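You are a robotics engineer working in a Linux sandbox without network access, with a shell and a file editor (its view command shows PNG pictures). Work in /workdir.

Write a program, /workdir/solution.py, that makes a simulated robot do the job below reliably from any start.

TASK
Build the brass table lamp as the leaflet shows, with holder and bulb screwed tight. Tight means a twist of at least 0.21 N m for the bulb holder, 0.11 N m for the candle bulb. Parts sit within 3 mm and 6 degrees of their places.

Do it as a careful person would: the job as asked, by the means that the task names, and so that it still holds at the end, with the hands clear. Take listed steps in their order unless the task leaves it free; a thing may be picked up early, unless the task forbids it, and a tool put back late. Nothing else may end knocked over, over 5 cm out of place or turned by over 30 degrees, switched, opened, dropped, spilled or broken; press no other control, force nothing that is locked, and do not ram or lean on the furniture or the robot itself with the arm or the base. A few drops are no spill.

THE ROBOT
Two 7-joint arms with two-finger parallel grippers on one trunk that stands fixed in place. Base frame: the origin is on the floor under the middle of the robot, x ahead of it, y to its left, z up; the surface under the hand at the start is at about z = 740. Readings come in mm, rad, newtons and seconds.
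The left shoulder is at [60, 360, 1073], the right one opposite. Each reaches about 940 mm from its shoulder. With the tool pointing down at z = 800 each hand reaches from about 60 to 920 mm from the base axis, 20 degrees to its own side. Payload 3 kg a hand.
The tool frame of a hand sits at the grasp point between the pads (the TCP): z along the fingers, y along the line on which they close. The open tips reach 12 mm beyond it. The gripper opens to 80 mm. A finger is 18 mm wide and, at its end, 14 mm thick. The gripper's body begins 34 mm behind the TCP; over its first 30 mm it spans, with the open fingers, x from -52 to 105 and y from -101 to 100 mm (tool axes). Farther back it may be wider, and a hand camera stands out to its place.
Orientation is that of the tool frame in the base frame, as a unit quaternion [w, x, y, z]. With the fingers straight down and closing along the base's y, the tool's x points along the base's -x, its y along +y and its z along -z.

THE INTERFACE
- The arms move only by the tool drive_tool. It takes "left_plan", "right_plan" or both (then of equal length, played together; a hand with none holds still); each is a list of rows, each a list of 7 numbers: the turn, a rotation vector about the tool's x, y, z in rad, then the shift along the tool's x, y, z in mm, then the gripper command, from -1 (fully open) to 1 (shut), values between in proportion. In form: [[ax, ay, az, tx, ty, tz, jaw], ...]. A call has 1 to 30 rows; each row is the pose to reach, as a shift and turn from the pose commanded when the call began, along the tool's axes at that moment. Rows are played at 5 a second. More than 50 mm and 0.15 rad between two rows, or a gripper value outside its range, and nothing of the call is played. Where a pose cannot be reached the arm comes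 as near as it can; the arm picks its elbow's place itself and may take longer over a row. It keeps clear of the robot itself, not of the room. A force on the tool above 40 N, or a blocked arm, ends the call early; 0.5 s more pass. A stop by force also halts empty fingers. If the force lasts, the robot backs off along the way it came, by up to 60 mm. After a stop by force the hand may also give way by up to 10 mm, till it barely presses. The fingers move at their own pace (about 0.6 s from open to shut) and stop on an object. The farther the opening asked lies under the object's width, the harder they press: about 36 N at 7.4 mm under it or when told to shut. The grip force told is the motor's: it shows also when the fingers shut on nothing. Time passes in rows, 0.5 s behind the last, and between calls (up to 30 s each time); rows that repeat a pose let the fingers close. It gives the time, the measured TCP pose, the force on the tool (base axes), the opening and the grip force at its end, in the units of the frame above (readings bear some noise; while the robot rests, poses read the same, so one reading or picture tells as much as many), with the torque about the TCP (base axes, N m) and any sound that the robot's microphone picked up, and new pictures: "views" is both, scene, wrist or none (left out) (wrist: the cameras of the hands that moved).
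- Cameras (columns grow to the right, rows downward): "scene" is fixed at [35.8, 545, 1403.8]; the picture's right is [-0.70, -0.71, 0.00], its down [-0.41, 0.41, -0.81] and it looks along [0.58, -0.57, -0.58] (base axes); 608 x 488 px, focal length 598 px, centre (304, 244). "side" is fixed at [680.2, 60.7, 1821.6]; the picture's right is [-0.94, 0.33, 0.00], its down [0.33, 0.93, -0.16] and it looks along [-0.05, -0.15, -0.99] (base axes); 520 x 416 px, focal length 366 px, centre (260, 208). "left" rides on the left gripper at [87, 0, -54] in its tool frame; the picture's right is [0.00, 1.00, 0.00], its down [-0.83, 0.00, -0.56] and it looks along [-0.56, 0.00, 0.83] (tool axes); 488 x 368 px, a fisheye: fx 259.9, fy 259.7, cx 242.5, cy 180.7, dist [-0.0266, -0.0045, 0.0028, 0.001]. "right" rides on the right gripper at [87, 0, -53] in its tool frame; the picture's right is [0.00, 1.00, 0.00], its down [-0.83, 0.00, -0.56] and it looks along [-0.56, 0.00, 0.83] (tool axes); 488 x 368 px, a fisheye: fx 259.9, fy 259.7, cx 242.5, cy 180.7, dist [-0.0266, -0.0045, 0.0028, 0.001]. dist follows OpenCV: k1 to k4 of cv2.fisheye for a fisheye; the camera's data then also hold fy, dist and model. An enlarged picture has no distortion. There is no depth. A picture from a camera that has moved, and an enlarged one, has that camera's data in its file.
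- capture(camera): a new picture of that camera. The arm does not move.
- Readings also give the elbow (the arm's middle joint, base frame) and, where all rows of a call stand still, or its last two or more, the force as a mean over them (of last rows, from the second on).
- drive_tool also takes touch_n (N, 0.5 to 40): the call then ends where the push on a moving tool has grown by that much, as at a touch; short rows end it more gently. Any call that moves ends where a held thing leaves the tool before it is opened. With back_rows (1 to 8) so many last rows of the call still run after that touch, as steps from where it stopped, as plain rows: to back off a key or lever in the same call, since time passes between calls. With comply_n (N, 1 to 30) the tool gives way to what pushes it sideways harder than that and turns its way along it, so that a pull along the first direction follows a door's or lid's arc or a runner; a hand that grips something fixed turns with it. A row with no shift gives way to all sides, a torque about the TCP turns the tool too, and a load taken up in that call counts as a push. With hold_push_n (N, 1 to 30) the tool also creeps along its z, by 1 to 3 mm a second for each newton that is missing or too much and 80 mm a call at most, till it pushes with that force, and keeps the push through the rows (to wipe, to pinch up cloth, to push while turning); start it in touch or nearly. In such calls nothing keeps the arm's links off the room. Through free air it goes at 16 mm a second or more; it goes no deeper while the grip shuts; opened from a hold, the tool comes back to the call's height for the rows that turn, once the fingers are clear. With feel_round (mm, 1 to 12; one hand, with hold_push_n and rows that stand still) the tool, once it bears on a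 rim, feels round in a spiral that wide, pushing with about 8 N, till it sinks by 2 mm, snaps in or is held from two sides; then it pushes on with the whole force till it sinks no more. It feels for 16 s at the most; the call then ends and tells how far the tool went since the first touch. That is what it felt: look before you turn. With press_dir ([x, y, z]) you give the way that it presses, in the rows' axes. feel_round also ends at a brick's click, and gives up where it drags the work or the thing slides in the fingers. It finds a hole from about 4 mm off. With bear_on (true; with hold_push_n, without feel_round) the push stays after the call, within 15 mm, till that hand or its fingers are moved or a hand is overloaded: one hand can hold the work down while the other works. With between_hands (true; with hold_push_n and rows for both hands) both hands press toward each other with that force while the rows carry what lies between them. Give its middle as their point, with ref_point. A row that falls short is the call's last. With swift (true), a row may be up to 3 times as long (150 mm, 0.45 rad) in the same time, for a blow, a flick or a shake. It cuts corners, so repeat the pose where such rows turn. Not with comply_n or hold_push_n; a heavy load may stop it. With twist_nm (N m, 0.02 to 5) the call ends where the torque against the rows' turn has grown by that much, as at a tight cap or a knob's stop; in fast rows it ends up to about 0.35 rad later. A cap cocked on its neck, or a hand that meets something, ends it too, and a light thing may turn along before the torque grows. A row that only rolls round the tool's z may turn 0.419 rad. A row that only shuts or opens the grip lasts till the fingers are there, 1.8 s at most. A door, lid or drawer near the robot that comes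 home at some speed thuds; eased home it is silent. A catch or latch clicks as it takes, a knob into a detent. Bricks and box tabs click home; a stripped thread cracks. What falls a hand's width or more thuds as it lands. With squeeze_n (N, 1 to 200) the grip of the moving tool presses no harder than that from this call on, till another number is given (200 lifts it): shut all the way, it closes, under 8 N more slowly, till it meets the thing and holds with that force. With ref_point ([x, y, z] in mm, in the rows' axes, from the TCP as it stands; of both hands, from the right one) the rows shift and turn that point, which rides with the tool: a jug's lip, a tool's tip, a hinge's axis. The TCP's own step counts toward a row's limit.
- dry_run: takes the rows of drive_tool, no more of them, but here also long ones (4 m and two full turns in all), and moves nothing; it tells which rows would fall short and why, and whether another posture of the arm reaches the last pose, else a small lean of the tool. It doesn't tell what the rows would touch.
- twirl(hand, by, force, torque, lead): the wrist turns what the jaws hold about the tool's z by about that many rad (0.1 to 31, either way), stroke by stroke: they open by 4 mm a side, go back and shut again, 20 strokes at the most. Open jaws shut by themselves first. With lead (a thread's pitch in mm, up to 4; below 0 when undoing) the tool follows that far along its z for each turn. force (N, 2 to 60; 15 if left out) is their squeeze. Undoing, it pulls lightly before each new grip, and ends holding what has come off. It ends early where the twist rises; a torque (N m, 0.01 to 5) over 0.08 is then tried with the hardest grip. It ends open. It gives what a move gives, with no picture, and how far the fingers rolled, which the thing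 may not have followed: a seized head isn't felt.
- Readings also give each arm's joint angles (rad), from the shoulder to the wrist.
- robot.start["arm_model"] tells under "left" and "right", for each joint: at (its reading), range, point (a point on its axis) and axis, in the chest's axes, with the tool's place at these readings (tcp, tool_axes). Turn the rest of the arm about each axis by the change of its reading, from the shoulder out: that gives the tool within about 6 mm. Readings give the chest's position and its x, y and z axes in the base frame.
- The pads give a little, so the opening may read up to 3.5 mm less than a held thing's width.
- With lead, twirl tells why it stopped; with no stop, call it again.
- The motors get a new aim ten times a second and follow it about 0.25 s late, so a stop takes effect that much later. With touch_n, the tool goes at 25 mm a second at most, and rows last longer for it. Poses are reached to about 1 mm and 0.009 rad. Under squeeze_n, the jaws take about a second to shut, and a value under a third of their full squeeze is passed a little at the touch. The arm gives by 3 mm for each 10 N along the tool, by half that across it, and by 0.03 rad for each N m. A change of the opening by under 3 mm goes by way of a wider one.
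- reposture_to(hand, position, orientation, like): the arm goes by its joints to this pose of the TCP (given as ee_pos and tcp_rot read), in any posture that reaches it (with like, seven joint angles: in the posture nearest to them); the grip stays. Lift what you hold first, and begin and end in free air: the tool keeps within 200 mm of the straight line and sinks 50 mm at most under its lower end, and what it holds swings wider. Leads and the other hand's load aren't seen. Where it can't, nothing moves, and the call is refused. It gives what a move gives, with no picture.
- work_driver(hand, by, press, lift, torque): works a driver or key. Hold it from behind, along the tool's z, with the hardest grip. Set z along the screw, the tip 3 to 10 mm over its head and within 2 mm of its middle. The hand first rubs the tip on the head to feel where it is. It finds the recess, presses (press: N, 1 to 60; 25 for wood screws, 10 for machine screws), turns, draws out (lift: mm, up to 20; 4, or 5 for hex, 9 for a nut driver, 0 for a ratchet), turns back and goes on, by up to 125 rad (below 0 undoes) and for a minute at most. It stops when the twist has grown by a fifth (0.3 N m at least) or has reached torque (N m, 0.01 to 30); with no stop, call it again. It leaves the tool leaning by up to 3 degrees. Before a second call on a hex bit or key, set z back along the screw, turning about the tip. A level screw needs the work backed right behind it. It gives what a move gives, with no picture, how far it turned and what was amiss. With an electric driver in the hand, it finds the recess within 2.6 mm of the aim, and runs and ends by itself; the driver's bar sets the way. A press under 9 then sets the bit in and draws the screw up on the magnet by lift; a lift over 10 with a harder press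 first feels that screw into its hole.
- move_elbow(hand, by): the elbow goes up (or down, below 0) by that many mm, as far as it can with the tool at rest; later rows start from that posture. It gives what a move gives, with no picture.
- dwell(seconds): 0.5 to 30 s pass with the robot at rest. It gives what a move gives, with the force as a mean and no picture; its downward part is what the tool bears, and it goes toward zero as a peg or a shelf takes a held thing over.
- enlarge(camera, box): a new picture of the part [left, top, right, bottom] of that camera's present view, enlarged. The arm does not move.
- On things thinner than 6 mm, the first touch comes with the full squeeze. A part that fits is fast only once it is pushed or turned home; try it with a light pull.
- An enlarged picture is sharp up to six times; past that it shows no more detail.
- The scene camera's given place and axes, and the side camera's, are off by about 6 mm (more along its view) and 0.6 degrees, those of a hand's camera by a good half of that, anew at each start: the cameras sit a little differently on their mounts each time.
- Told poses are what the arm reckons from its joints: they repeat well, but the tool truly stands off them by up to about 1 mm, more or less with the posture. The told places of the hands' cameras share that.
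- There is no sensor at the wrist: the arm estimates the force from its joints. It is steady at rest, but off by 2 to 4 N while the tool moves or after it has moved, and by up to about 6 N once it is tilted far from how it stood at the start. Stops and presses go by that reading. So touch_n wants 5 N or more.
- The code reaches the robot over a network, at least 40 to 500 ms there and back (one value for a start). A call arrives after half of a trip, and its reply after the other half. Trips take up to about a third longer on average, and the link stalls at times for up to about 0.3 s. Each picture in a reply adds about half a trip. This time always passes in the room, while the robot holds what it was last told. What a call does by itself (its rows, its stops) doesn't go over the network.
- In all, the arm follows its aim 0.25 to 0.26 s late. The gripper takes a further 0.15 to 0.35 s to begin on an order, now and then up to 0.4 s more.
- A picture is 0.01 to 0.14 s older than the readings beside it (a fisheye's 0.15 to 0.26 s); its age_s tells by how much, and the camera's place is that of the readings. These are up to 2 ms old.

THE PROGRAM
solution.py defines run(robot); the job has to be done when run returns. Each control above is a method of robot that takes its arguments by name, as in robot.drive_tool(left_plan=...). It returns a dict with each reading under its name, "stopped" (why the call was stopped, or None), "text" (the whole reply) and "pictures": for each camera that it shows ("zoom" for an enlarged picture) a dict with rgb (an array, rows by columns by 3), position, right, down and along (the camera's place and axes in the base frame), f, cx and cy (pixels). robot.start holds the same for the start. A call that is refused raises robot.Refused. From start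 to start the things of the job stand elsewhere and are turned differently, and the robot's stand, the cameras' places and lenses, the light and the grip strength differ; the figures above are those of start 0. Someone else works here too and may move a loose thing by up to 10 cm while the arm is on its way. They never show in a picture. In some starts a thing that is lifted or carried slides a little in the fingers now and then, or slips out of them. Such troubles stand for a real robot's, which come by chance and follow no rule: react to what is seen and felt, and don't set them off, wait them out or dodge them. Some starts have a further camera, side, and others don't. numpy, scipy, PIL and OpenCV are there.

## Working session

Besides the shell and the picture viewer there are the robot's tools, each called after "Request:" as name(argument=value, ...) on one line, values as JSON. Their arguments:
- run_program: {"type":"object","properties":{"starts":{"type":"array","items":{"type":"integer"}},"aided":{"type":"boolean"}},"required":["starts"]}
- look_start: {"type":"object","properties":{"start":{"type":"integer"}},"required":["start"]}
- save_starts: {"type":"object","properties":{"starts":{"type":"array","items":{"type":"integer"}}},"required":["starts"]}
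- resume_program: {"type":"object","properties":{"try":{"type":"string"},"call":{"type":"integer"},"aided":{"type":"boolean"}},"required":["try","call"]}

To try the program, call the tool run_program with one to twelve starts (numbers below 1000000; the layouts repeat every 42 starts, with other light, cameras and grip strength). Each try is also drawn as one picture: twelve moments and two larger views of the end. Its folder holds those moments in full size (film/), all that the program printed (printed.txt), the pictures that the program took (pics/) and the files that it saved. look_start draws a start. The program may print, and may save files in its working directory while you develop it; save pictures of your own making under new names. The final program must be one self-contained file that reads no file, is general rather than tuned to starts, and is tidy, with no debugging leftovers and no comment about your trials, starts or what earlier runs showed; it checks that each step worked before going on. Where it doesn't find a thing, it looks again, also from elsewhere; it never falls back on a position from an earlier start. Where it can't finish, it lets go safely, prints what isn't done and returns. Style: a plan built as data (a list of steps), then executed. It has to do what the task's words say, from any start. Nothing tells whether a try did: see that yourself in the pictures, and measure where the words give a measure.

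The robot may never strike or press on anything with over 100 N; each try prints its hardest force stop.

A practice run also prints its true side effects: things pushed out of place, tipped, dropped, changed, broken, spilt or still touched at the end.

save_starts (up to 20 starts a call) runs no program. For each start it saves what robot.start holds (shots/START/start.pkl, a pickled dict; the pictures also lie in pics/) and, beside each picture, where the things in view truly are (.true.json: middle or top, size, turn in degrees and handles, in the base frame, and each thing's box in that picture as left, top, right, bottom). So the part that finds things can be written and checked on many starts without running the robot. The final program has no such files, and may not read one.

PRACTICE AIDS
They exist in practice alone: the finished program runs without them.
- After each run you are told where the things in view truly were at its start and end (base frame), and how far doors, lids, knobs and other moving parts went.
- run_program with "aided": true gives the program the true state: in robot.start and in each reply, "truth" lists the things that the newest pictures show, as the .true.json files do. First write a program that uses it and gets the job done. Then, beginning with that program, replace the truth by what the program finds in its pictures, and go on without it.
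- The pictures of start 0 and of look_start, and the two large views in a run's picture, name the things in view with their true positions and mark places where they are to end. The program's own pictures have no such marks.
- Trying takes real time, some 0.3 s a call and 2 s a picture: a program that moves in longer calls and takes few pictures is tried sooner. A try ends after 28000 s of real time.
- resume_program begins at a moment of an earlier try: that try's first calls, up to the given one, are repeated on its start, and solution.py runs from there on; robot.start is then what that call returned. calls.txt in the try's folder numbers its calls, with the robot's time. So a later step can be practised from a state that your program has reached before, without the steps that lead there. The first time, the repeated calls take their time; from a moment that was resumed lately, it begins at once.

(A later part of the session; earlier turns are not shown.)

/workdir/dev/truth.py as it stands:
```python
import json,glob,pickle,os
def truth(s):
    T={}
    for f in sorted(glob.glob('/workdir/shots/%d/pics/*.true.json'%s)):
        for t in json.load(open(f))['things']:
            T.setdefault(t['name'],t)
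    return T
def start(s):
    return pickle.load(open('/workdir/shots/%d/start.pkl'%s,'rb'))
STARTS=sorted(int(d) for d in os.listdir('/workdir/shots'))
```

```bash
cd /workdir; python3 -c "
import sys; sys.path.insert(0,'dev')
from truth import *
import numpy as np, cv2
for s in STARTS:
    d=start(s); P=d['pictures']
    print(s,list(P), np.round(P['scene']['position']), P['scene']['f'], P['scene']['rgb'].shape[:2], P['left']['f'],P['left']['rgb'].shape[:2], d['left_ee_pos'], d['right_ee_pos'], d['chest position'])
ims=[cv2.resize(start(s)['pictures']['scene']['rgb'],(608,488)) for s in range(12)]
im=np.vstack([np.hstack(ims[i*3:i*3+3]) for i in range(4)])
cv2.imwrite('dev/m.png',im[:,:,::-1])
"
```

```text
0 ['scene', 'right', 'left', 'side'] [  36.  545. 1404.] 598.4 (488, 608) 259.9 (368, 488) [514.0, 181.6, 1049.9] [601.6, -252.2, 1052.8] [0.0, -0.1, 1073.0]
1 ['scene', 'right', 'left', 'side'] [ 159.  628. 1449.] 568.9 (488, 608) 259.9 (368, 488) [584.3, 248.1, 1036.2] [471.6, -203.4, 1074.0] [0.1, 0.0, 1072.9]
2 ['scene', 'right', 'left', 'side'] [ 864.  448. 1626.] 651.5 (488, 608) 259.9 (368, 488) [488.3, 247.3, 1052.1] [601.7, -192.3, 1006.2] [-0.0, -0.1, 1073.1]
3 ['scene', 'right', 'left', 'side'] [ 870.  539. 1494.] 564.5 (488, 608) 259.9 (368, 488) [498.8, 135.6, 1043.7] [602.4, -328.3, 986.7] [0.1, 0.1, 1072.9]
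4 ['scene', 'right', 'left', 'side'] [  195. -1022.  1792.] 670.4 (488, 608) 259.9 (368, 488) [490.0, 199.9, 1075.2] [542.1, -296.8, 1083.2] [0.0, -0.0, 1073.0]
5 ['scene', 'right', 'left', 'side'] [ 948.  673. 1480.] 532.2 (488, 608) 259.9 (368, 488) [498.5, 327.2, 1037.8] [608.1, -152.4, 1037.8] [0.0, -0.0, 1073.1]
6 ['scene', 'right', 'left', 'side'] [  121. -1228.  1885.] 670.4 (488, 608) 259.9 (368, 488) [589.1, 333.0, 1014.8] [586.1, -163.0, 1091.0] [0.1, 0.2, 1072.8]
7 ['scene', 'right', 'left', 'side'] [ 664. -814. 1586.] 449.5 (488, 608) 259.9 (368, 488) [594.1, 123.0, 1089.9] [454.4, -284.3, 1044.0] [0.0, 0.0, 1072.9]
8 ['scene', 'right', 'left', 'side'] [ 842. -397. 1633.] 444.1 (488, 608) 259.9 (368, 488) [556.2, 316.2, 1055.4] [478.3, -80.5, 1003.7] [-0.0, 0.1, 1073.0]
9 ['scene', 'right', 'left', 'side'] [ 455.  913. 1725.] 670.4 (488, 608) 259.9 (368, 488) [545.3, 177.2, 1044.8] [449.2, -270.2, 1041.5] [0.1, 0.2, 1072.9]
10 ['scene', 'right', 'left', 'side'] [ 366. -888. 1359.] 541.5 (488, 608) 259.9 (368, 488) [600.8, 140.9, 1017.4] [462.7, -276.4, 1034.8] [0.0, 0.1, 1072.8]
11 ['scene', 'right', 'left', 'side'] [ 253. -833. 1438.] 466.9 (488, 608) 259.9 (368, 488) [548.0, 384.6, 1052.0] [602.8, -106.8, 1091.1] [-0.1, -0.1, 1073.1]
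12 ['scene', 'right', 'left', 'side'] [ 349. -704. 1486.] 627.5 (488, 608) 259.9 (368, 488) [609.9, 276.3, 1082.6] [663.7, -216.4, 1061.1] [-0.1, 0.0, 1072.9]
13 ['scene', 'right', 'left', 'side'] [ 146. -706. 1411.] 670.4 (488, 608) 259.9 (368, 488) [580.9, 276.5, 1019.8] [679.4, -159.8, 1000.1] [-0.2, -0.2, 1073.0]
14 ['scene', 'right', 'left', 'side'] [ 239. -891. 1395.] 546.4 (488, 608) 259.9 (368, 488) [533.0, 93.0, 1001.3] [410.2, -321.9, 1033.9] [0.1, -0.1, 1073.0]
15 ['scene', 'right', 'left', 'side'] [ 823.  473. 1598.] 670.4 (488, 608) 259.9 (368, 488) [493.4, 256.5, 995.8] [574.7, -185.7, 1029.7] [-0.0, -0.0, 1073.0]
16 ['scene', 'right', 'left', 'side'] [ 250. -539. 1600.] 572.5 (488, 608) 259.9 (368, 488) [527.5, 358.1, 1052.4] [482.2, -52.9, 1017.3] [-0.1, -0.0, 1073.0]
17 ['scene', 'right', 'left', 'side'] [ 226. -819. 1530.] 534.3 (488, 608) 259.9 (368, 488) [515.5, 136.5, 1014.7] [590.6, -342.7, 1021.6] [-0.1, -0.0, 1073.0]
18 ['scene', 'right', 'left', 'side'] [ 131.  853. 1667.] 670.4 (488, 608) 259.9 (368, 488) [530.8, 182.7, 1054.5] [537.5, -206.7, 1039.8] [0.1, 0.0, 1073.1]
19 ['scene', 'right', 'left', 'side'] [ 863.  858. 1924.] 670.4 (488, 608) 259.9 (368, 488) [493.4, 352.2, 1025.3] [674.5, -153.4, 1032.4] [0.0, 0.1, 1073.0]
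20 ['scene', 'right', 'left', 'side'] [ 857. -853. 1772.] 669.9 (488, 608) 259.9 (368, 488) [502.5, 321.2, 1044.3] [528.4, -194.9, 1016.9] [-0.2, -0.1, 1072.9]
21 ['scene', 'right', 'left', 'side'] [ 200.  697. 1369.] 556.7 (488, 608) 259.9 (368, 488) [535.6, 240.2, 1048.2] [548.8, -149.4, 991.5] [0.1, 0.1, 1072.9]
22 ['scene', 'right', 'left', 'side'] [ 867. -652. 1481.] 508.8 (488, 608) 259.9 (368, 488) [528.3, 302.8, 991.1] [548.5, -174.0, 1039.1] [-0.0, 0.1, 1073.0]
23 ['scene', 'right', 'left', 'side'] [ 289.  652. 1423.] 506.2 (488, 608) 259.9 (368, 488) [406.8, 54.8, 1049.9] [449.6, -324.1, 1040.8] [-0.3, -0.2, 1072.9]
24 ['scene', 'right', 'left', 'side'] [ 467. -893. 1359.] 618.8 (488, 608) 259.9 (368, 488) [557.6, 169.0, 1013.8] [496.0, -274.8, 1047.3] [-0.1, 0.2, 1073.1]
25 ['scene', 'right', 'left', 'side'] [ 310.  585. 1417.] 518.3 (488, 608) 259.9 (368, 488) [650.9, 220.5, 1031.0] [626.4, -245.8, 1058.4] [-0.0, -0.1, 1073.2]
26 ['scene', 'right', 'left', 'side'] [ 292. -686. 1549.] 670.4 (488, 608) 259.9 (368, 488) [531.7, 193.9, 1037.9] [654.0, -237.4, 1088.0] [0.2, 0.1, 1072.8]
27 ['scene', 'right', 'left', 'side'] [ 772.  609. 1477.] 524.2 (488, 608) 259.9 (368, 488) [512.5, 324.1, 1031.6] [573.9, -154.2, 1037.2] [-0.1, 0.0, 1073.1]
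28 ['scene', 'right', 'left', 'side'] [ 191. -811. 1447.] 525.9 (488, 608) 259.9 (368, 488) [538.7, 156.9, 1002.8] [577.3, -354.8, 1059.0] [-0.1, 0.3, 1073.0]
29 ['scene', 'right', 'left', 'side'] [ 193. -806. 1466.] 523.3 (488, 608) 259.9 (368, 488) [550.0, 223.3, 1020.8] [524.2, -224.1, 1049.2] [0.0, 0.2, 1073.1]
30 ['scene', 'right', 'left', 'side'] [ 838.  459. 1675.] 505.7 (488, 608) 259.9 (368, 488) [567.9, 215.5, 1020.7] [623.9, -239.6, 1026.3] [-0.0, -0.1, 1073.0]
31 ['scene', 'right', 'left', 'side'] [   27. -1523.  1747.] 670.4 (488, 608) 259.9 (368, 488) [503.6, 124.2, 991.5] [512.9, -381.0, 1086.0] [0.1, -0.1, 1073.0]
32 ['scene', 'right', 'left', 'side'] [ 168. 1005. 1549.] 670.4 (488, 608) 259.9 (368, 488) [526.1, 212.5, 1086.2] [498.1, -188.6, 1045.2] [-0.0, 0.1, 1073.1]
33 ['scene', 'right', 'left', 'side'] [ 180.  932. 1578.] 670.4 (488, 608) 259.9 (368, 488) [598.3, 204.6, 997.6] [542.5, -282.7, 1065.6] [0.1, -0.1, 1072.8]
34 ['scene', 'right', 'left', 'side'] [ 565. -888. 1404.] 582.8 (488, 608) 259.9 (368, 488) [526.7, 232.8, 1006.0] [490.6, -253.9, 1079.7] [0.1, 0.1, 1072.9]
35 ['scene', 'right', 'left', 'side'] [ 770.  652. 1564.] 537.5 (488, 608) 259.9 (368, 488) [538.9, 308.9, 1084.4] [636.5, -126.3, 1089.2] [-0.0, 0.1, 1072.9]
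36 ['scene', 'right', 'left', 'side'] [ 917.  403. 1471.] 578.9 (488, 608) 259.9 (368, 488) [586.7, 154.2, 1079.5] [568.2, -308.7, 1037.0] [-0.0, 0.1, 1073.0]
37 ['scene', 'right', 'left', 'side'] [ 418. -783. 1524.] 568.2 (488, 608) 259.9 (368, 488) [505.4, 196.8, 1055.4] [578.4, -197.8, 1008.1] [-0.0, -0.2, 1073.1]
38 ['scene', 'right', 'left', 'side'] [ 726. -668. 1614.] 457.9 (488, 608) 259.9 (368, 488) [592.4, 114.7, 991.3] [496.1, -356.5, 1047.4] [-0.1, 0.1, 1073.1]
39 ['scene', 'right', 'left', 'side'] [1093.  140. 1636.] 478.0 (488, 608) 259.9 (368, 488) [570.1, 190.1, 993.2] [519.9, -340.6, 1053.7] [0.1, 0.0, 1072.9]
40 ['scene', 'right', 'left', 'side'] [ 955.  226. 1658.] 477.8 (488, 608) 259.9 (368, 488) [632.9, 269.8, 1041.1] [634.6, -169.9, 983.4] [-0.1, 0.1, 1072.9]
41 ['scene', 'right', 'left', 'side'] [ 316. -478. 1610.] 522.7 (488, 608) 259.9 (368, 488) [542.1, 442.1, 1063.7] [408.4, -45.4, 1054.6] [-0.0, 0.1, 1073.0]
42 ['scene', 'right', 'left', 'side'] [ 376.  622. 1516.] 533.6 (488, 608) 259.9 (368, 488) [588.1, 146.5, 1063.5] [557.3, -228.2, 990.2] [-0.0, 0.1, 1072.9]
43 ['scene', 'right', 'left', 'side'] [  98. -595. 1395.] 577.4 (488, 608) 259.9 (368, 488) [482.9, 267.4, 1081.6] [621.2, -194.4, 1020.6] [-0.2, -0.1, 1072.8]
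84 ['scene', 'right', 'left', 'side'] [ 971.  232. 1673.] 503.7 (488, 608) 259.9 (368, 488) [519.4, 235.1, 1059.6] [556.9, -282.7, 1074.2] [-0.0, 0.0, 1073.1]
85 ['scene', 'right', 'left', 'side'] [ 151.  696. 1350.] 556.2 (488, 608) 259.9 (368, 488) [570.5, 316.8, 1058.6] [554.6, -194.6, 1092.3] [0.1, 0.0, 1073.2]
```

View /workdir/dev/m.png

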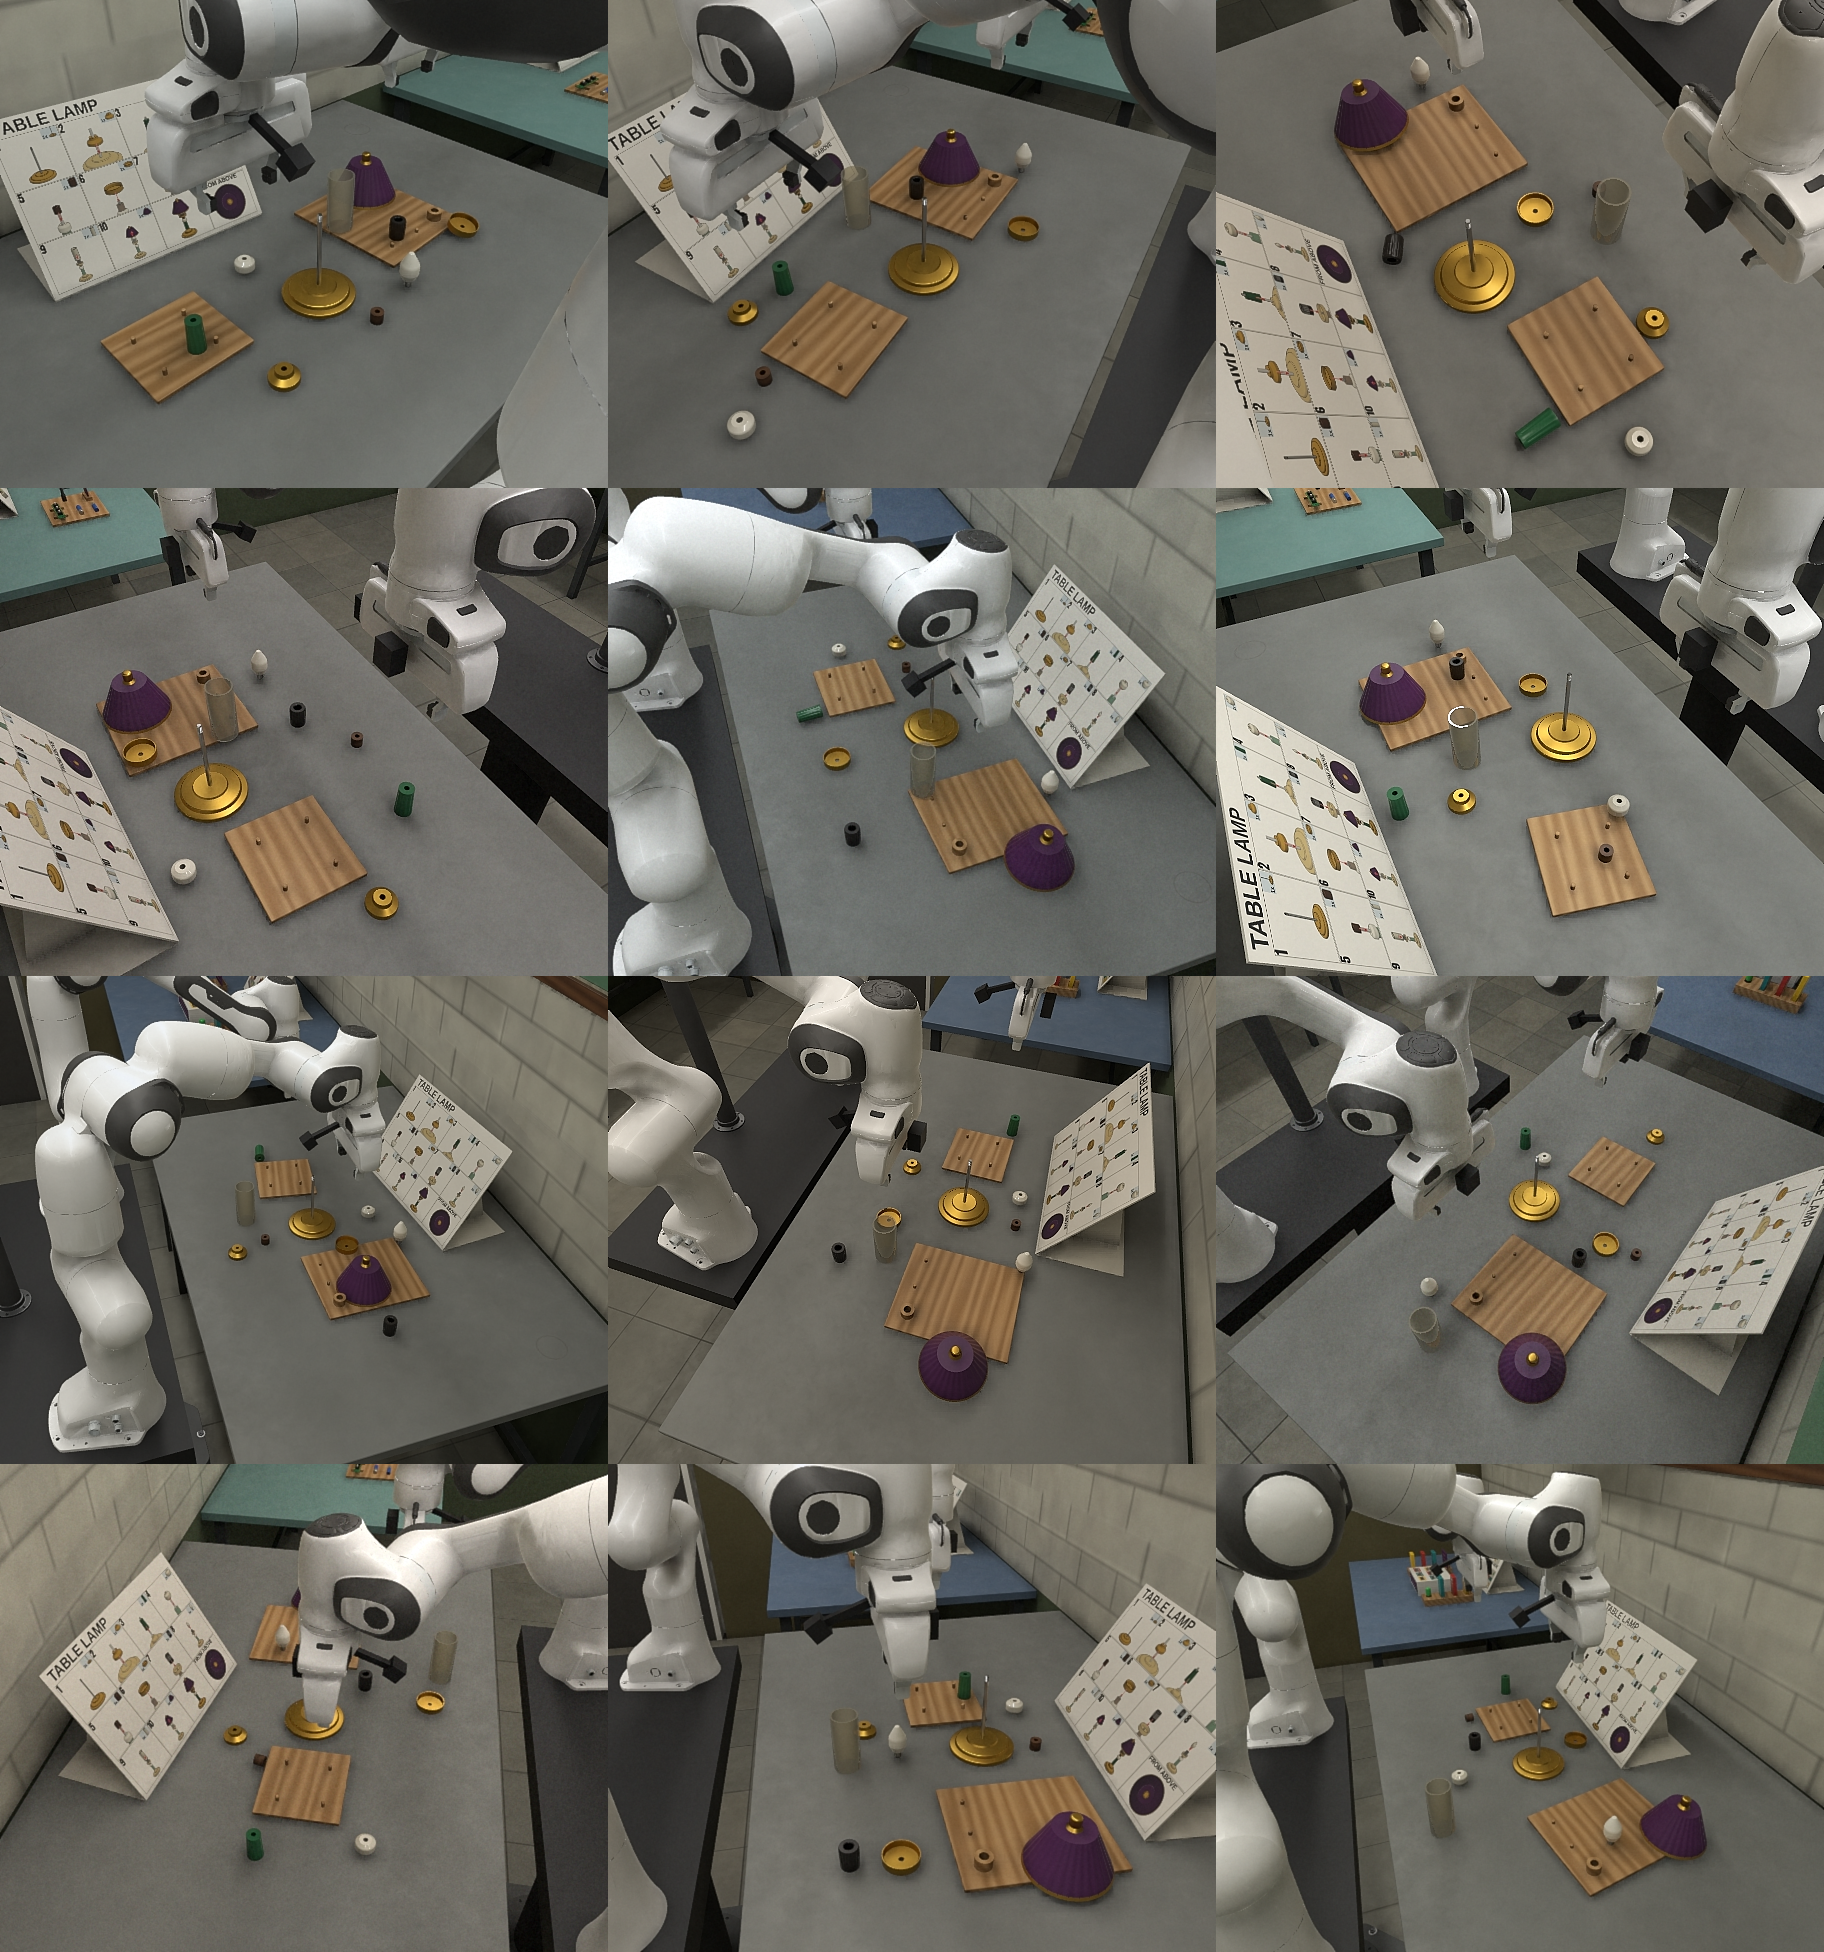

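```bash
cd /workdir; cat > solution.py <<'E'
import numpy as np, cv2, time
def run(robot):
    print([m for m in dir(robot) if not m.startswith('_')])
    def z(cam,box,name):
        r=robot.enlarge(camera=cam,box=box)
        p=r['pictures']['zoom']
        print(name,r['text'],{k:(v.shape if k=='rgb' else v) for k,v in p.items()})
        cv2.imwrite(name+'.png',p['rgb'][:,:,::-1])
    z('scene',[0,80,270,310],'leaf_scene')
    z('left',[100,230,320,368],'leaf_left')
    z('right',[310,190,488,368],'leaf_right')
    z('scene',[270,140,490,330],'parts1')
    z('scene',[150,240,330,400],'parts2')
    z('left',[200,30,260,90],'collar')
E
```

```text
(no output)
```

Request:
run_program(starts=[0])

```text
start 0: the program ran to its end; ended at 2 s after 6 calls; force stops 0; side effects: none; picture: runs/005_start0/film.png
truly, at the start (base frame, mm): lamp foot middle [567.0, -7.0, 821.0], turned -104.0 degrees; lamp collar middle [473.0, 160.0, 751.0], turned 171.0 degrees; fluted column middle [602.0, 216.0, 778.0], turned -129.0 degrees; china bead middle [705.0, 37.0, 753.0], turned -159.0 degrees; wooden sleeve middle [458.0, -27.0, 750.0], turned 20.0 degrees; brass cup middle [504.0, -339.0, 753.0], turned 123.0 degrees; glass chimney middle [672.0, -172.0, 806.0], turned -173.0 degrees; pleated shade middle [720.0, -299.0, 797.0], turned 104.0 degrees; bulb holder middle [572.0, -221.0, 770.0], turned -39.0 degrees; candle bulb middle [477.0, -132.0, 775.0], turned -179.0 degrees; parts board middle [648.0, -255.0, 754.0], turned -89.0 degrees; peg board middle [636.0, 228.0, 751.0], turned -91.0 degrees
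truly, at the end (base frame, mm): lamp foot middle [567.0, -7.0, 821.0], turned -104.0 degrees; lamp collar middle [473.0, 160.0, 751.0], turned 171.0 degrees; fluted column middle [602.0, 216.0, 778.0], turned -129.0 degrees; china bead middle [705.0, 37.0, 753.0], turned -159.0 degrees; wooden sleeve middle [458.0, -27.0, 750.0], turned 20.0 degrees; brass cup middle [504.0, -339.0, 753.0], turned 123.0 degrees; glass chimney middle [672.0, -172.0, 806.0], turned -173.0 degrees; pleated shade middle [720.0, -299.0, 797.0], turned 104.0 degrees; bulb holder middle [572.0, -221.0, 770.0], turned -39.0 degrees; candle bulb middle [477.0, -132.0, 775.0], turned -179.0 degrees; parts board middle [648.0, -255.0, 754.0], turned -89.0 degrees; peg board middle [636.0, 228.0, 751.0], turned -91.0 degrees
['Refused', 'start']
leaf_scene 2.12 times; it has an f, cx and cy of its own {'position': array([  35.8,  545. , 1403.8]), 'right': array([-0.7031, -0.7111,  0.    ]), 'down': array([-0.4143,  0.4097, -0.8127]), 'along': array([ 0.5779, -0.5714, -0.5827]), 'f': 1269.7, 'cx': 645.0, 'cy': 348.0, 'age_s': 0.089, 'rgb': (488, 608, 3)}
leaf_left 1.57 times; it has an f, cx and cy of its own {'position': array([ 427.3,  182. , 1103.3]), 'right': array([-2.0e-04,  1.0e+00, -1.1e-03]), 'down': array([0.8267, 0.0009, 0.5626]), 'along': array([ 5.626e-01, -8.000e-04, -8.267e-01]), 'f': 407.5, 'cx': 329.2, 'cy': -12.3, 'age_s': 0.178, 'rgb': (488, 488, 3)}
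leaf_right 0.89 times; it has an f, cx and cy of its own {'position': array([ 515.7, -252. , 1105.3]), 'right': array([-7.e-04,  1.e+00, -5.e-04]), 'down': array([0.8266, 0.001 , 0.5628]), 'along': array([ 0.5628,  0.    , -0.8266]), 'f': 231.5, 'cx': -8.7, 'cy': -8.7, 'age_s': 0.225, 'rgb': (488, 488, 3)}
parts1 2.57 times; it has an f, cx and cy of its own {'position': array([  35.8,  545. , 1403.8]), 'right': array([-0.7031, -0.7111,  0.    ]), 'down': array([-0.4143,  0.4097, -0.8127]), 'along': array([ 0.5779, -0.5714, -0.5827]), 'f': 1537.0, 'cx': 108.8, 'cy': 267.1, 'age_s': 0.108, 'rgb': (488, 608, 3)}
parts2 3.05 times; it has an f, cx and cy of its own {'position': array([  35.8,  545. , 1403.8]), 'right': array([-0.7031, -0.7111,  0.    ]), 'down': array([-0.4143,  0.4097, -0.8127]), 'along': array([ 0.5779, -0.5714, -0.5827]), 'f': 1825.2, 'cx': 499.2, 'cy': 12.2, 'age_s': 0.121, 'rgb': (488, 608, 3)}
collar 6.14 times; it has an f, cx and cy of its own {'position': array([ 427.3,  182. , 1103.3]), 'right': array([-1.e-04,  1.e+00, -1.e-03]), 'down': array([8.266e-01, 8.000e-04, 5.628e-01]), 'along': array([ 5.628e-01, -8.000e-04, -8.266e-01]), 'f': 1596.4, 'cx': 333.1, 'cy': 1072.1, 'age_s': 0.199, 'rgb': (488, 488, 3)}
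```

```bash
cd /workdir; ls -R runs/005_start0; cat runs/005_start0/calls.txt
```

```text
runs/005_start0:
calls.txt
collar.png
film
film.png
leaf_left.png
leaf_right.png
leaf_scene.png
parts1.png
parts2.png
pics
printed.txt
solution.py

runs/005_start0/film:
00_0s.png
01_0s.png
02_0s.png
03_0s.png
04_0s.png
05_0s.png
06_2s.png
07_2s.png
08_2s.png
09_2s.png
10_2s.png
11_2s.png

runs/005_start0/pics:
000_left.json
000_left.png
000_right.json
000_right.png
000_scene.json
000_scene.png
000_side.json
000_side.png
001_zoom.json
001_zoom.png
002_zoom.json
002_zoom.png
003_zoom.json
003_zoom.png
004_zoom.json
004_zoom.png
005_zoom.json
005_zoom.png
006_zoom.json
006_zoom.png
1 0.1 s enlarge
2 0.4 s enlarge
3 0.7 s enlarge
4 0.9 s enlarge
5 1.2 s enlarge
6 1.5 s enlarge
```

View /workdir/runs/005_start0/film.png

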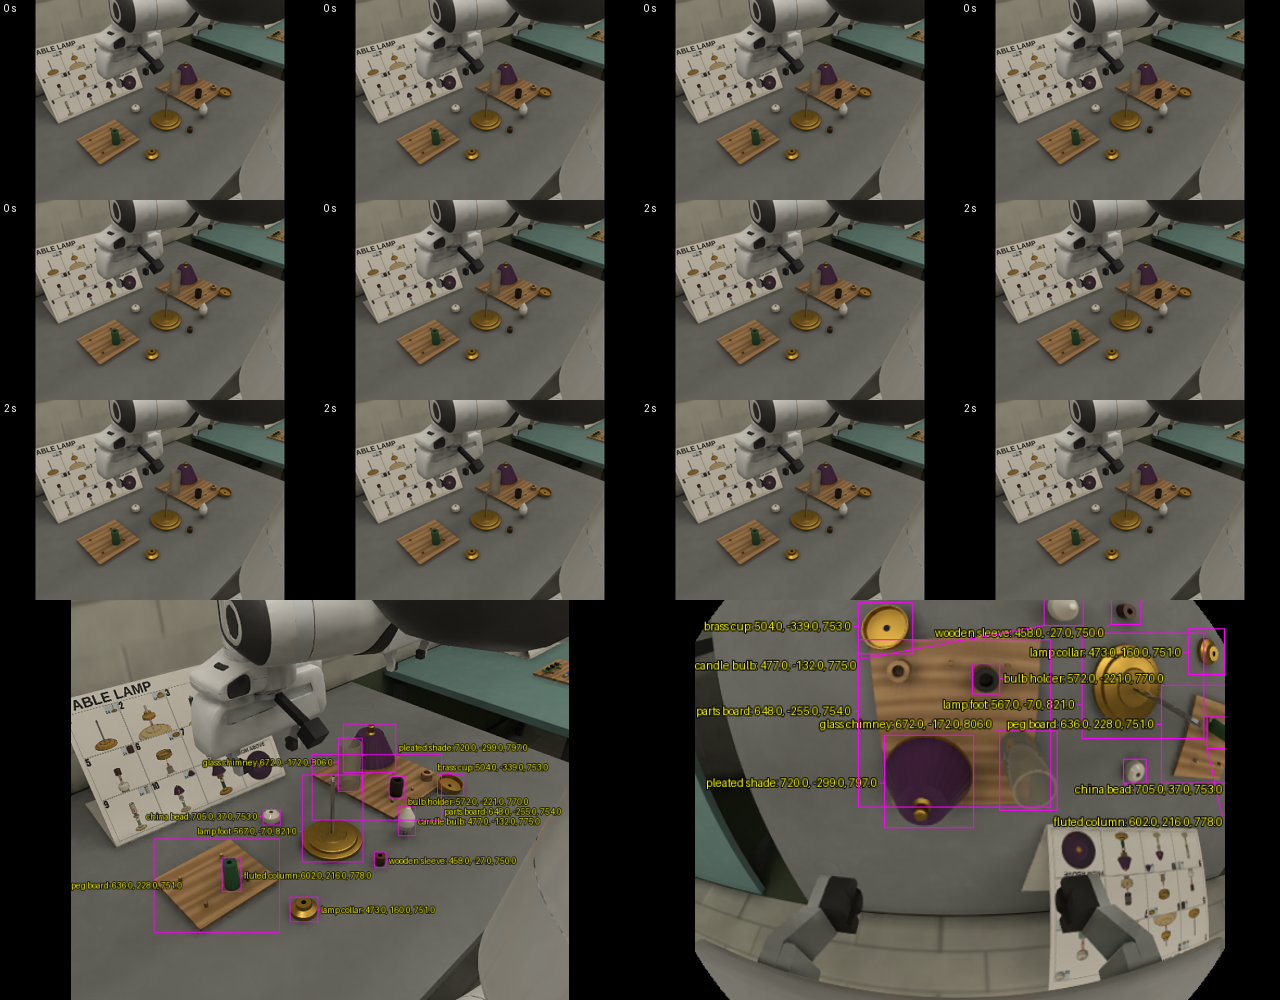

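```bash
cd /workdir; cat > dev/mont.py <<'E'
import sys,cv2,numpy as np
def mont(files,cols,out,scale=1.0,label=True):
    ims=[cv2.imread(f) if isinstance(f,str) else f for f in files]
    h=max(i.shape[0] for i in ims); w=max(i.shape[1] for i in ims)
    rows=(len(ims)+cols-1)//cols
    M=np.zeros((rows*h,cols*w,3),np.uint8)
    for k,i in enumerate(ims):
        i=i.copy()
        if label and isinstance(files[k],str): cv2.putText(i,files[k].split('/')[-1][:-4],(4,14),0,0.5,(0,255,255),1)
        M[k//cols*h:k//cols*h+i.shape[0],k%cols*w:k%cols*w+i.shape[1]]=i
    if scale!=1: M=cv2.resize(M,None,fx=scale,fy=scale,interpolation=cv2.INTER_AREA if scale<1 else cv2.INTER_CUBIC)
    cv2.imwrite(out,M)
if __name__=='__main__':
    mont(sys.argv[3:],int(sys.argv[1]),'/workdir/dev/m.png',float(sys.argv[2]))
E
cd runs/005_start0; python3 ../../dev/mont.py 3 1 leaf_scene.png leaf_left.png leaf_right.png parts1.png parts2.png collar.png
```

```text
(no output)
```

View /workdir/dev/m.png

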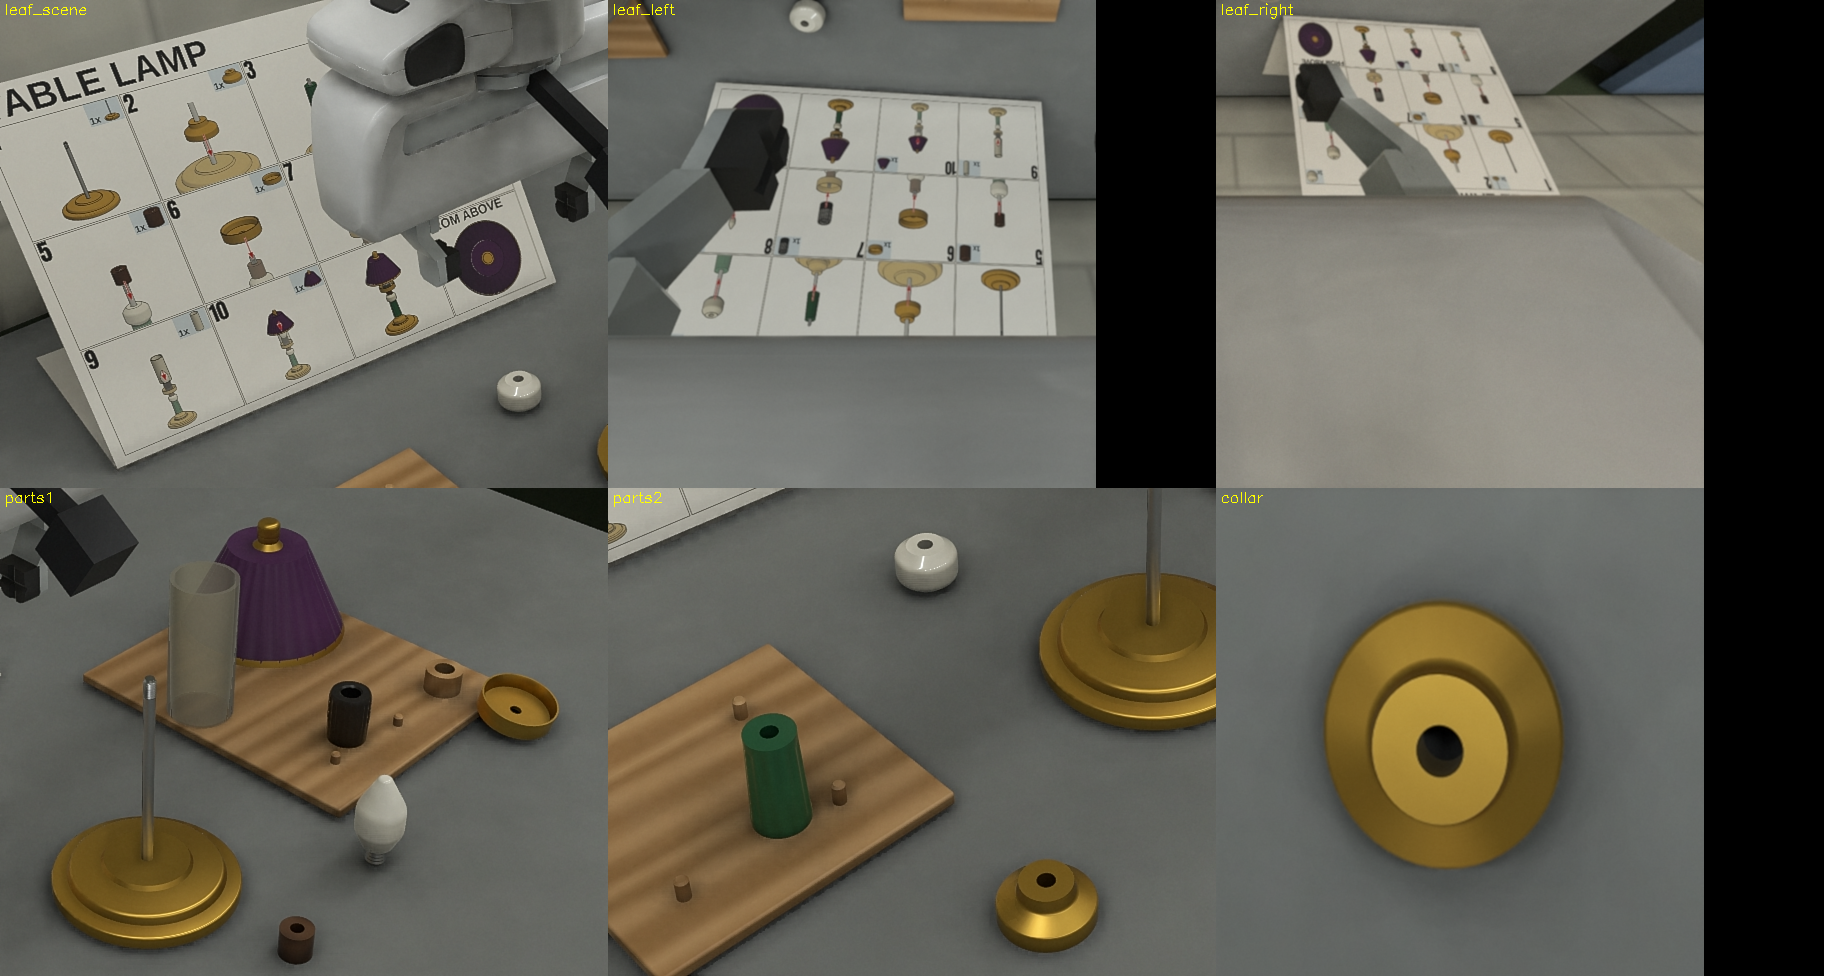

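```bash
cd /workdir
cat > dev/xlib.py <<'E'
import numpy as np, cv2, time, pickle, json
from scipy.spatial.transform import Rotation as Rot
def unit(v):
    v=np.asarray(v,float); return v/np.linalg.norm(v)
def qmat(q): return Rot.from_quat([q[1],q[2],q[3],q[0]]).as_matrix()
def rv(v): return Rot.from_rotvec(np.asarray(v,float)).as_matrix()
DOWN=np.diag([-1.,1,-1])
def down(yaw=0,pitch=0):
    return rv([0,0,np.radians(yaw)])@DOWN@rv([0,np.radians(pitch),0])
CAM_P=np.array([87.,0,-54]); CAM_A=unit([-0.5628,0,0.8266])
class X:
    def __init__(s,robot):
        s.r=robot; s.last=robot.start; s.jaw={'left':-1,'right':-1}; s.n=0; s.log=[]
    def pose(s,h): return np.array(s.last[h+'_ee_pos']),qmat(s.last[h+'_tcp_rot'])
    def call(s,name,**k):
        r=getattr(s.r,name)(**k)
        if 'left_ee_pos' in r: s.last=r
        return r
    def rows(s,h,p,R,step=40,astep=0.13,jaw=None):
        p0,R0=s.pose(h); t=R0.T@(np.array(p,float)-p0); a=Rot.from_matrix(R0.T@R).as_rotvec()
        n=int(max(1,np.ceil(np.linalg.norm(t)/step),np.ceil(np.linalg.norm(a)/astep)))
        j=s.jaw[h] if jaw is None else jaw
        return [[*map(float,a*(i+1)/n),*map(float,t*(i+1)/n),j] for i in range(n)]
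    def move(s,h,p,R=None,step=40,astep=0.13,**k):
        if R is None: R=s.pose(h)[1]
        while True:
            rows=s.rows(h,p,R,step,astep)
            r=s.call('drive_tool',**{h+'_plan':rows[:30]},views='none',**k)
            if len(rows)<=30 or r['stopped']: break
        q,Q=s.pose(h)
        print('move',h,np.round(p,1),'err',np.round(q-p,1),np.round(np.degrees(Rot.from_matrix(Q@R.T).as_rotvec()),2),'F',r[h+'_ft_force'],'t',r['time_s'],r['stopped'] or '')
        return r
    def grip(s,h,j,**k):
        s.jaw[h]=j
        r=s.call('drive_tool',**{h+'_plan':[[0,0,0,0,0,0,j]]},views='none',**k)
        print('grip',h,j,r[h+'_finger_gap'],r[h+'_finger_force'],r['time_s'])
        return r
    def save(s,name,p):
        cv2.imwrite(name+'.png',p['rgb'][:,:,::-1])
        d={k:(v.tolist() if hasattr(v,'tolist') else v) for k,v in p.items() if k!='rgb'}
        d['state']={k:s.last[k] for k in s.last if k.startswith(('left','right'))}
        json.dump(d,open(name+'.json','w'))
    def snap(s,cam,name):
        r=s.r.capture(camera=cam); s.save(name,r['pictures'][cam]); return r
    def campose(s,cam):
        c=dict(s.r.start['pictures'][cam])
        if cam in('left','right'):
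            p0=np.array(s.r.start[cam+'_ee_pos']);R0=qmat(s.r.start[cam+'_tcp_rot']); p,R=s.pose(cam)
            c['position']=p+R@R0.T@(c['position']-p0)
            for k in('right','down','along'): c[k]=R@R0.T@c[k]
        return c
    def zoom(s,cam,P,rad,name):
        c=s.campose(cam); d=np.array(P,float)-c['position']; v=np.array([d@c['right'],d@c['down'],d@c['along']])
        if 'dist' in c:
            th=np.arctan2(np.hypot(v[0],v[1]),v[2]); k=c['dist']; td=th*(1+k[0]*th**2+k[1]*th**4)
            uv=v[:2]/max(np.hypot(v[0],v[1]),1e-9)*td*c['f']+[c['cx'],c['cy']]
        else: uv=v[:2]/v[2]*c['f']+[c['cx'],c['cy']]
        w=rad/np.linalg.norm(d)*c['f']; H,W=c['rgb'].shape[:2]
        box=[int(max(0,uv[0]-w)),int(max(0,uv[1]-w)),int(min(W,uv[0]+w)),int(min(H,uv[1]+w))]
        r=s.r.enlarge(camera=cam,box=box); s.save(name,r['pictures']['zoom']); return r
    def aim(s,h,P,dist,yaw,pitch):
        R=down(yaw,pitch); p=np.array(P,float)-R@(CAM_P+CAM_A*dist)
        return s.move(h,p,R)
E
cat > dev/x1.py <<'E'
def run(robot):
    x=X(robot); t0=time.time()
    # the leaflet through the left camera
    x.move('right',[500,-350,1100],down(0,0))
    x.aim('left',[900,100,870],330,0,25)
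    x.snap('left','leaf')
    x.zoom('left',[920,100,870],230,'leafz')
    print(x.last['text'], time.time()-t0)
    # gripper from the side
    x.move('left',[450,200,1050],down(0,0))
    x.move('right',[500,-150,1050],down(0,0))
    R=down(-90,56)
    x.move('left',np.array([480,200,1100])-R@CAM_P,R)
    x.snap('left','grip_side_f')
    x.zoom('left',[480,-150,1130],150,'grip_side')
    x.zoom('left',[500,-150,1070],60,'grip_side2')
    x.move('right',[500,-150,1050],down(90,0))
    x.zoom('left',[500,-150,1130],150,'grip_front')
    x.zoom('left',[500,-150,1070],60,'grip_front2')
    x.move('right',[500,-150,1050],down(0,0))
    x.move('right',[500,-150,1050],down(-90,0))
    x.zoom('left',[500,-150,1130],150,'grip_back')
    x.grip('right',1)
    x.zoom('left',[500,-150,1070],60,'grip_back2')
    x.snap('right','right_shut')
    print(x.last['text'], time.time()-t0)
E
cat dev/xlib.py dev/x1.py > solution.py; python3 -c "
import sys; sys.path.insert(0,'dev')
from xlib import *
print(down(0,25), down(0,25)@CAM_A)"
```

```text
[[-0.90630779  0.         -0.42261826]
 [ 0.          1.          0.        ]
 [ 0.42261826  0.         -0.90630779]] [ 0.16073285  0.         -0.98699795]
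```

```bash
cd /workdir; sed -i 's/330,0,25)/370,0,-15)/; s/down(-90,56)/down(-90,-56)/' dev/x1.py; cat dev/xlib.py dev/x1.py > solution.py
```

```text
(no output)
```

Request:
run_program(starts=[0])

```text
start 0: the program ran to its end; ended at 27 s after 19 calls; force stops 0; side effects: none; picture: runs/006_start0/film.png
truly, at the start (base frame, mm): lamp foot middle [567.0, -7.0, 821.0], turned -104.0 degrees; lamp collar middle [473.0, 160.0, 751.0], turned 171.0 degrees; fluted column middle [602.0, 216.0, 778.0], turned -129.0 degrees; china bead middle [705.0, 37.0, 753.0], turned -159.0 degrees; wooden sleeve middle [458.0, -27.0, 750.0], turned 20.0 degrees; brass cup middle [504.0, -339.0, 753.0], turned 123.0 degrees; glass chimney middle [672.0, -172.0, 806.0], turned -173.0 degrees; pleated shade middle [720.0, -299.0, 797.0], turned 104.0 degrees; bulb holder middle [572.0, -221.0, 770.0], turned -39.0 degrees; candle bulb middle [477.0, -132.0, 775.0], turned -179.0 degrees; parts board middle [648.0, -255.0, 754.0], turned -89.0 degrees; peg board middle [636.0, 228.0, 751.0], turned -91.0 degrees
truly, at the end (base frame, mm): lamp foot middle [567.0, -7.0, 821.0], turned -104.0 degrees; lamp collar middle [473.0, 160.0, 751.0], turned 171.0 degrees; fluted column middle [602.0, 216.0, 778.0], turned -129.0 degrees; china bead middle [705.0, 37.0, 753.0], turned -159.0 degrees; wooden sleeve middle [458.0, -27.0, 750.0], turned 20.0 degrees; brass cup middle [504.0, -339.0, 753.0], turned 123.0 degrees; glass chimney middle [672.0, -172.0, 806.0], turned -173.0 degrees; pleated shade middle [720.0, -299.0, 797.0], turned 104.0 degrees; bulb holder middle [572.0, -221.0, 770.0], turned -39.0 degrees; candle bulb middle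 [477.0, -132.0, 775.0], turned -179.0 degrees; parts board middle [648.0, -255.0, 754.0], turned -89.0 degrees; peg board middle [636.0, 228.0, 751.0], turned -91.0 degrees
move right [ 500 -350 1100] err [ 0.   0.4 -0.5] [ 0.11 -0.23  0.11] F [3.5, -0.2, -0.2] t 1.4 
move left [ 717.7  100.  1081.9] err [-0.3  0.1  1.3] [0.08 0.07 0.24] F [0.6, 0.6, -0.1] t 3.3 
time_s: 3.3
left_ee_pos: [717.4, 100.1, 1083.2]
left_tcp_rot: [0.13, -0.002, 0.992, 0.001]
left_ft_force: [0.6, 0.6, -0.1]
left_torque: [-0.28, -0.01, -0.21]
left_finger_gap: 80.0
left_finger_force: 0.0
left_joint angles: [0.314, 0.358, 0.096, 1.623, -0.171, 0.929, 0.49]
left_elbow: [236.1, 294.9, 1339.9]
right_ee_pos: [499.8, -349.8, 1099.9]
right_tcp_rot: [0.001, 0.0, 1.0, 0.0]
right_ft_force: [1.7, -0.7, 0.0]
right_torque: [0.28, 0.37, 0.06]
right_finger_gap: 80.0
right_finger_force: 0.1
right_joint angles: [0.038, -0.347, -0.014, 2.365, -0.005, 1.122, 0.028]
right_elbow: [30.0, -362.2, 1398.1]
left joints allow a turn about the tool's z of: [4.363, -1.745]
chest position: [-0.1, -0.2, 1073.0]
chest axes: [[1.0, 0.0, 0.0001], [0.0, 1.0, 0.0001], [-0.0001, -0.0001, 1.0]] 2.6495821475982666
move left [ 450  200 1050] err [-0.1  1.  -2. ] [ 0.   -0.34 -0.23] F [1.4, 0.5, -0.6] t 6.1 
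move right [ 500 -150 1050] err [ 0.2 -1.5  1.1] [0. 0. 0.] F [1.7, 1.9, -1.6] t 8.7 
move left [ 480.   106.6 1141.9] err [-0.3  0.5  0.6] [-0.17 -0.   -0.  ] F [0.2, 0.6, 0.7] t 12.2 
move right [ 500 -150 1050] err [-0.2  1.6 -0.3] [-0.08  0.08  0.16] F [1.4, 0.6, -1.6] t 17.1 
move right [ 500 -150 1050] err [-0.5  0.1 -0.9] [ 0.    0.   -0.34] F [1.7, 1.6, -1.2] t 20.9 
move right [ 500 -150 1050] err [ 0.3 -1.   0.1] [-0.16 -0.    0.08] F [1.5, 0.3, -0.6] t 24.2 
grip right 1 0.0 27.9 26.3
time_s: 26.3
left_ee_pos: [480.0, 107.3, 1142.6]
left_tcp_rot: [0.333, 0.622, 0.625, -0.333]
left_ft_force: [1.2, 0.7, 1.7]
left_mean force: [1.23, 0.73, 1.63]
left_torque: [-0.12, -0.08, -0.34]
left_finger_gap: 80.0
left_finger_force: 0.0
left_joint angles: [1.131, -0.482, -0.744, 2.457, 0.838, 0.808, -1.714]
left_elbow: [70.9, 467.0, 1381.1]
right_ee_pos: [500.2, -150.9, 1050.0]
right_tcp_rot: [0.001, 0.705, 0.709, -0.001]
right_ft_force: [1.6, 0.1, -0.8]
right_mean force: [1.51, 0.11, -0.78]
right_torque: [0.06, 0.3, 0.06]
right_finger_gap: 0.0
right_finger_force: 27.9
right_joint angles: [0.08, -0.164, 0.353, 2.302, 0.065, 0.995, 1.962]
right_elbow: [82.0, -330.0, 1397.0]
right joints allow a turn about the tool's z of: [0.175, -5.585]
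chest position: [0.0, -0.1, 1073.0]
chest axes: [[1.0, 0.0, 0.0], [0.0, 1.0, 0.0], [0.0, 0.0, 1.0]] 16.21949553489685
```

```bash
cd /workdir/runs/006_start0; python3 ../../dev/mont.py 4 1 leafz.png grip_side.png grip_side2.png grip_front.png grip_front2.png grip_back.png grip_back2.png right_shut.png
```

```text
(no output)
```

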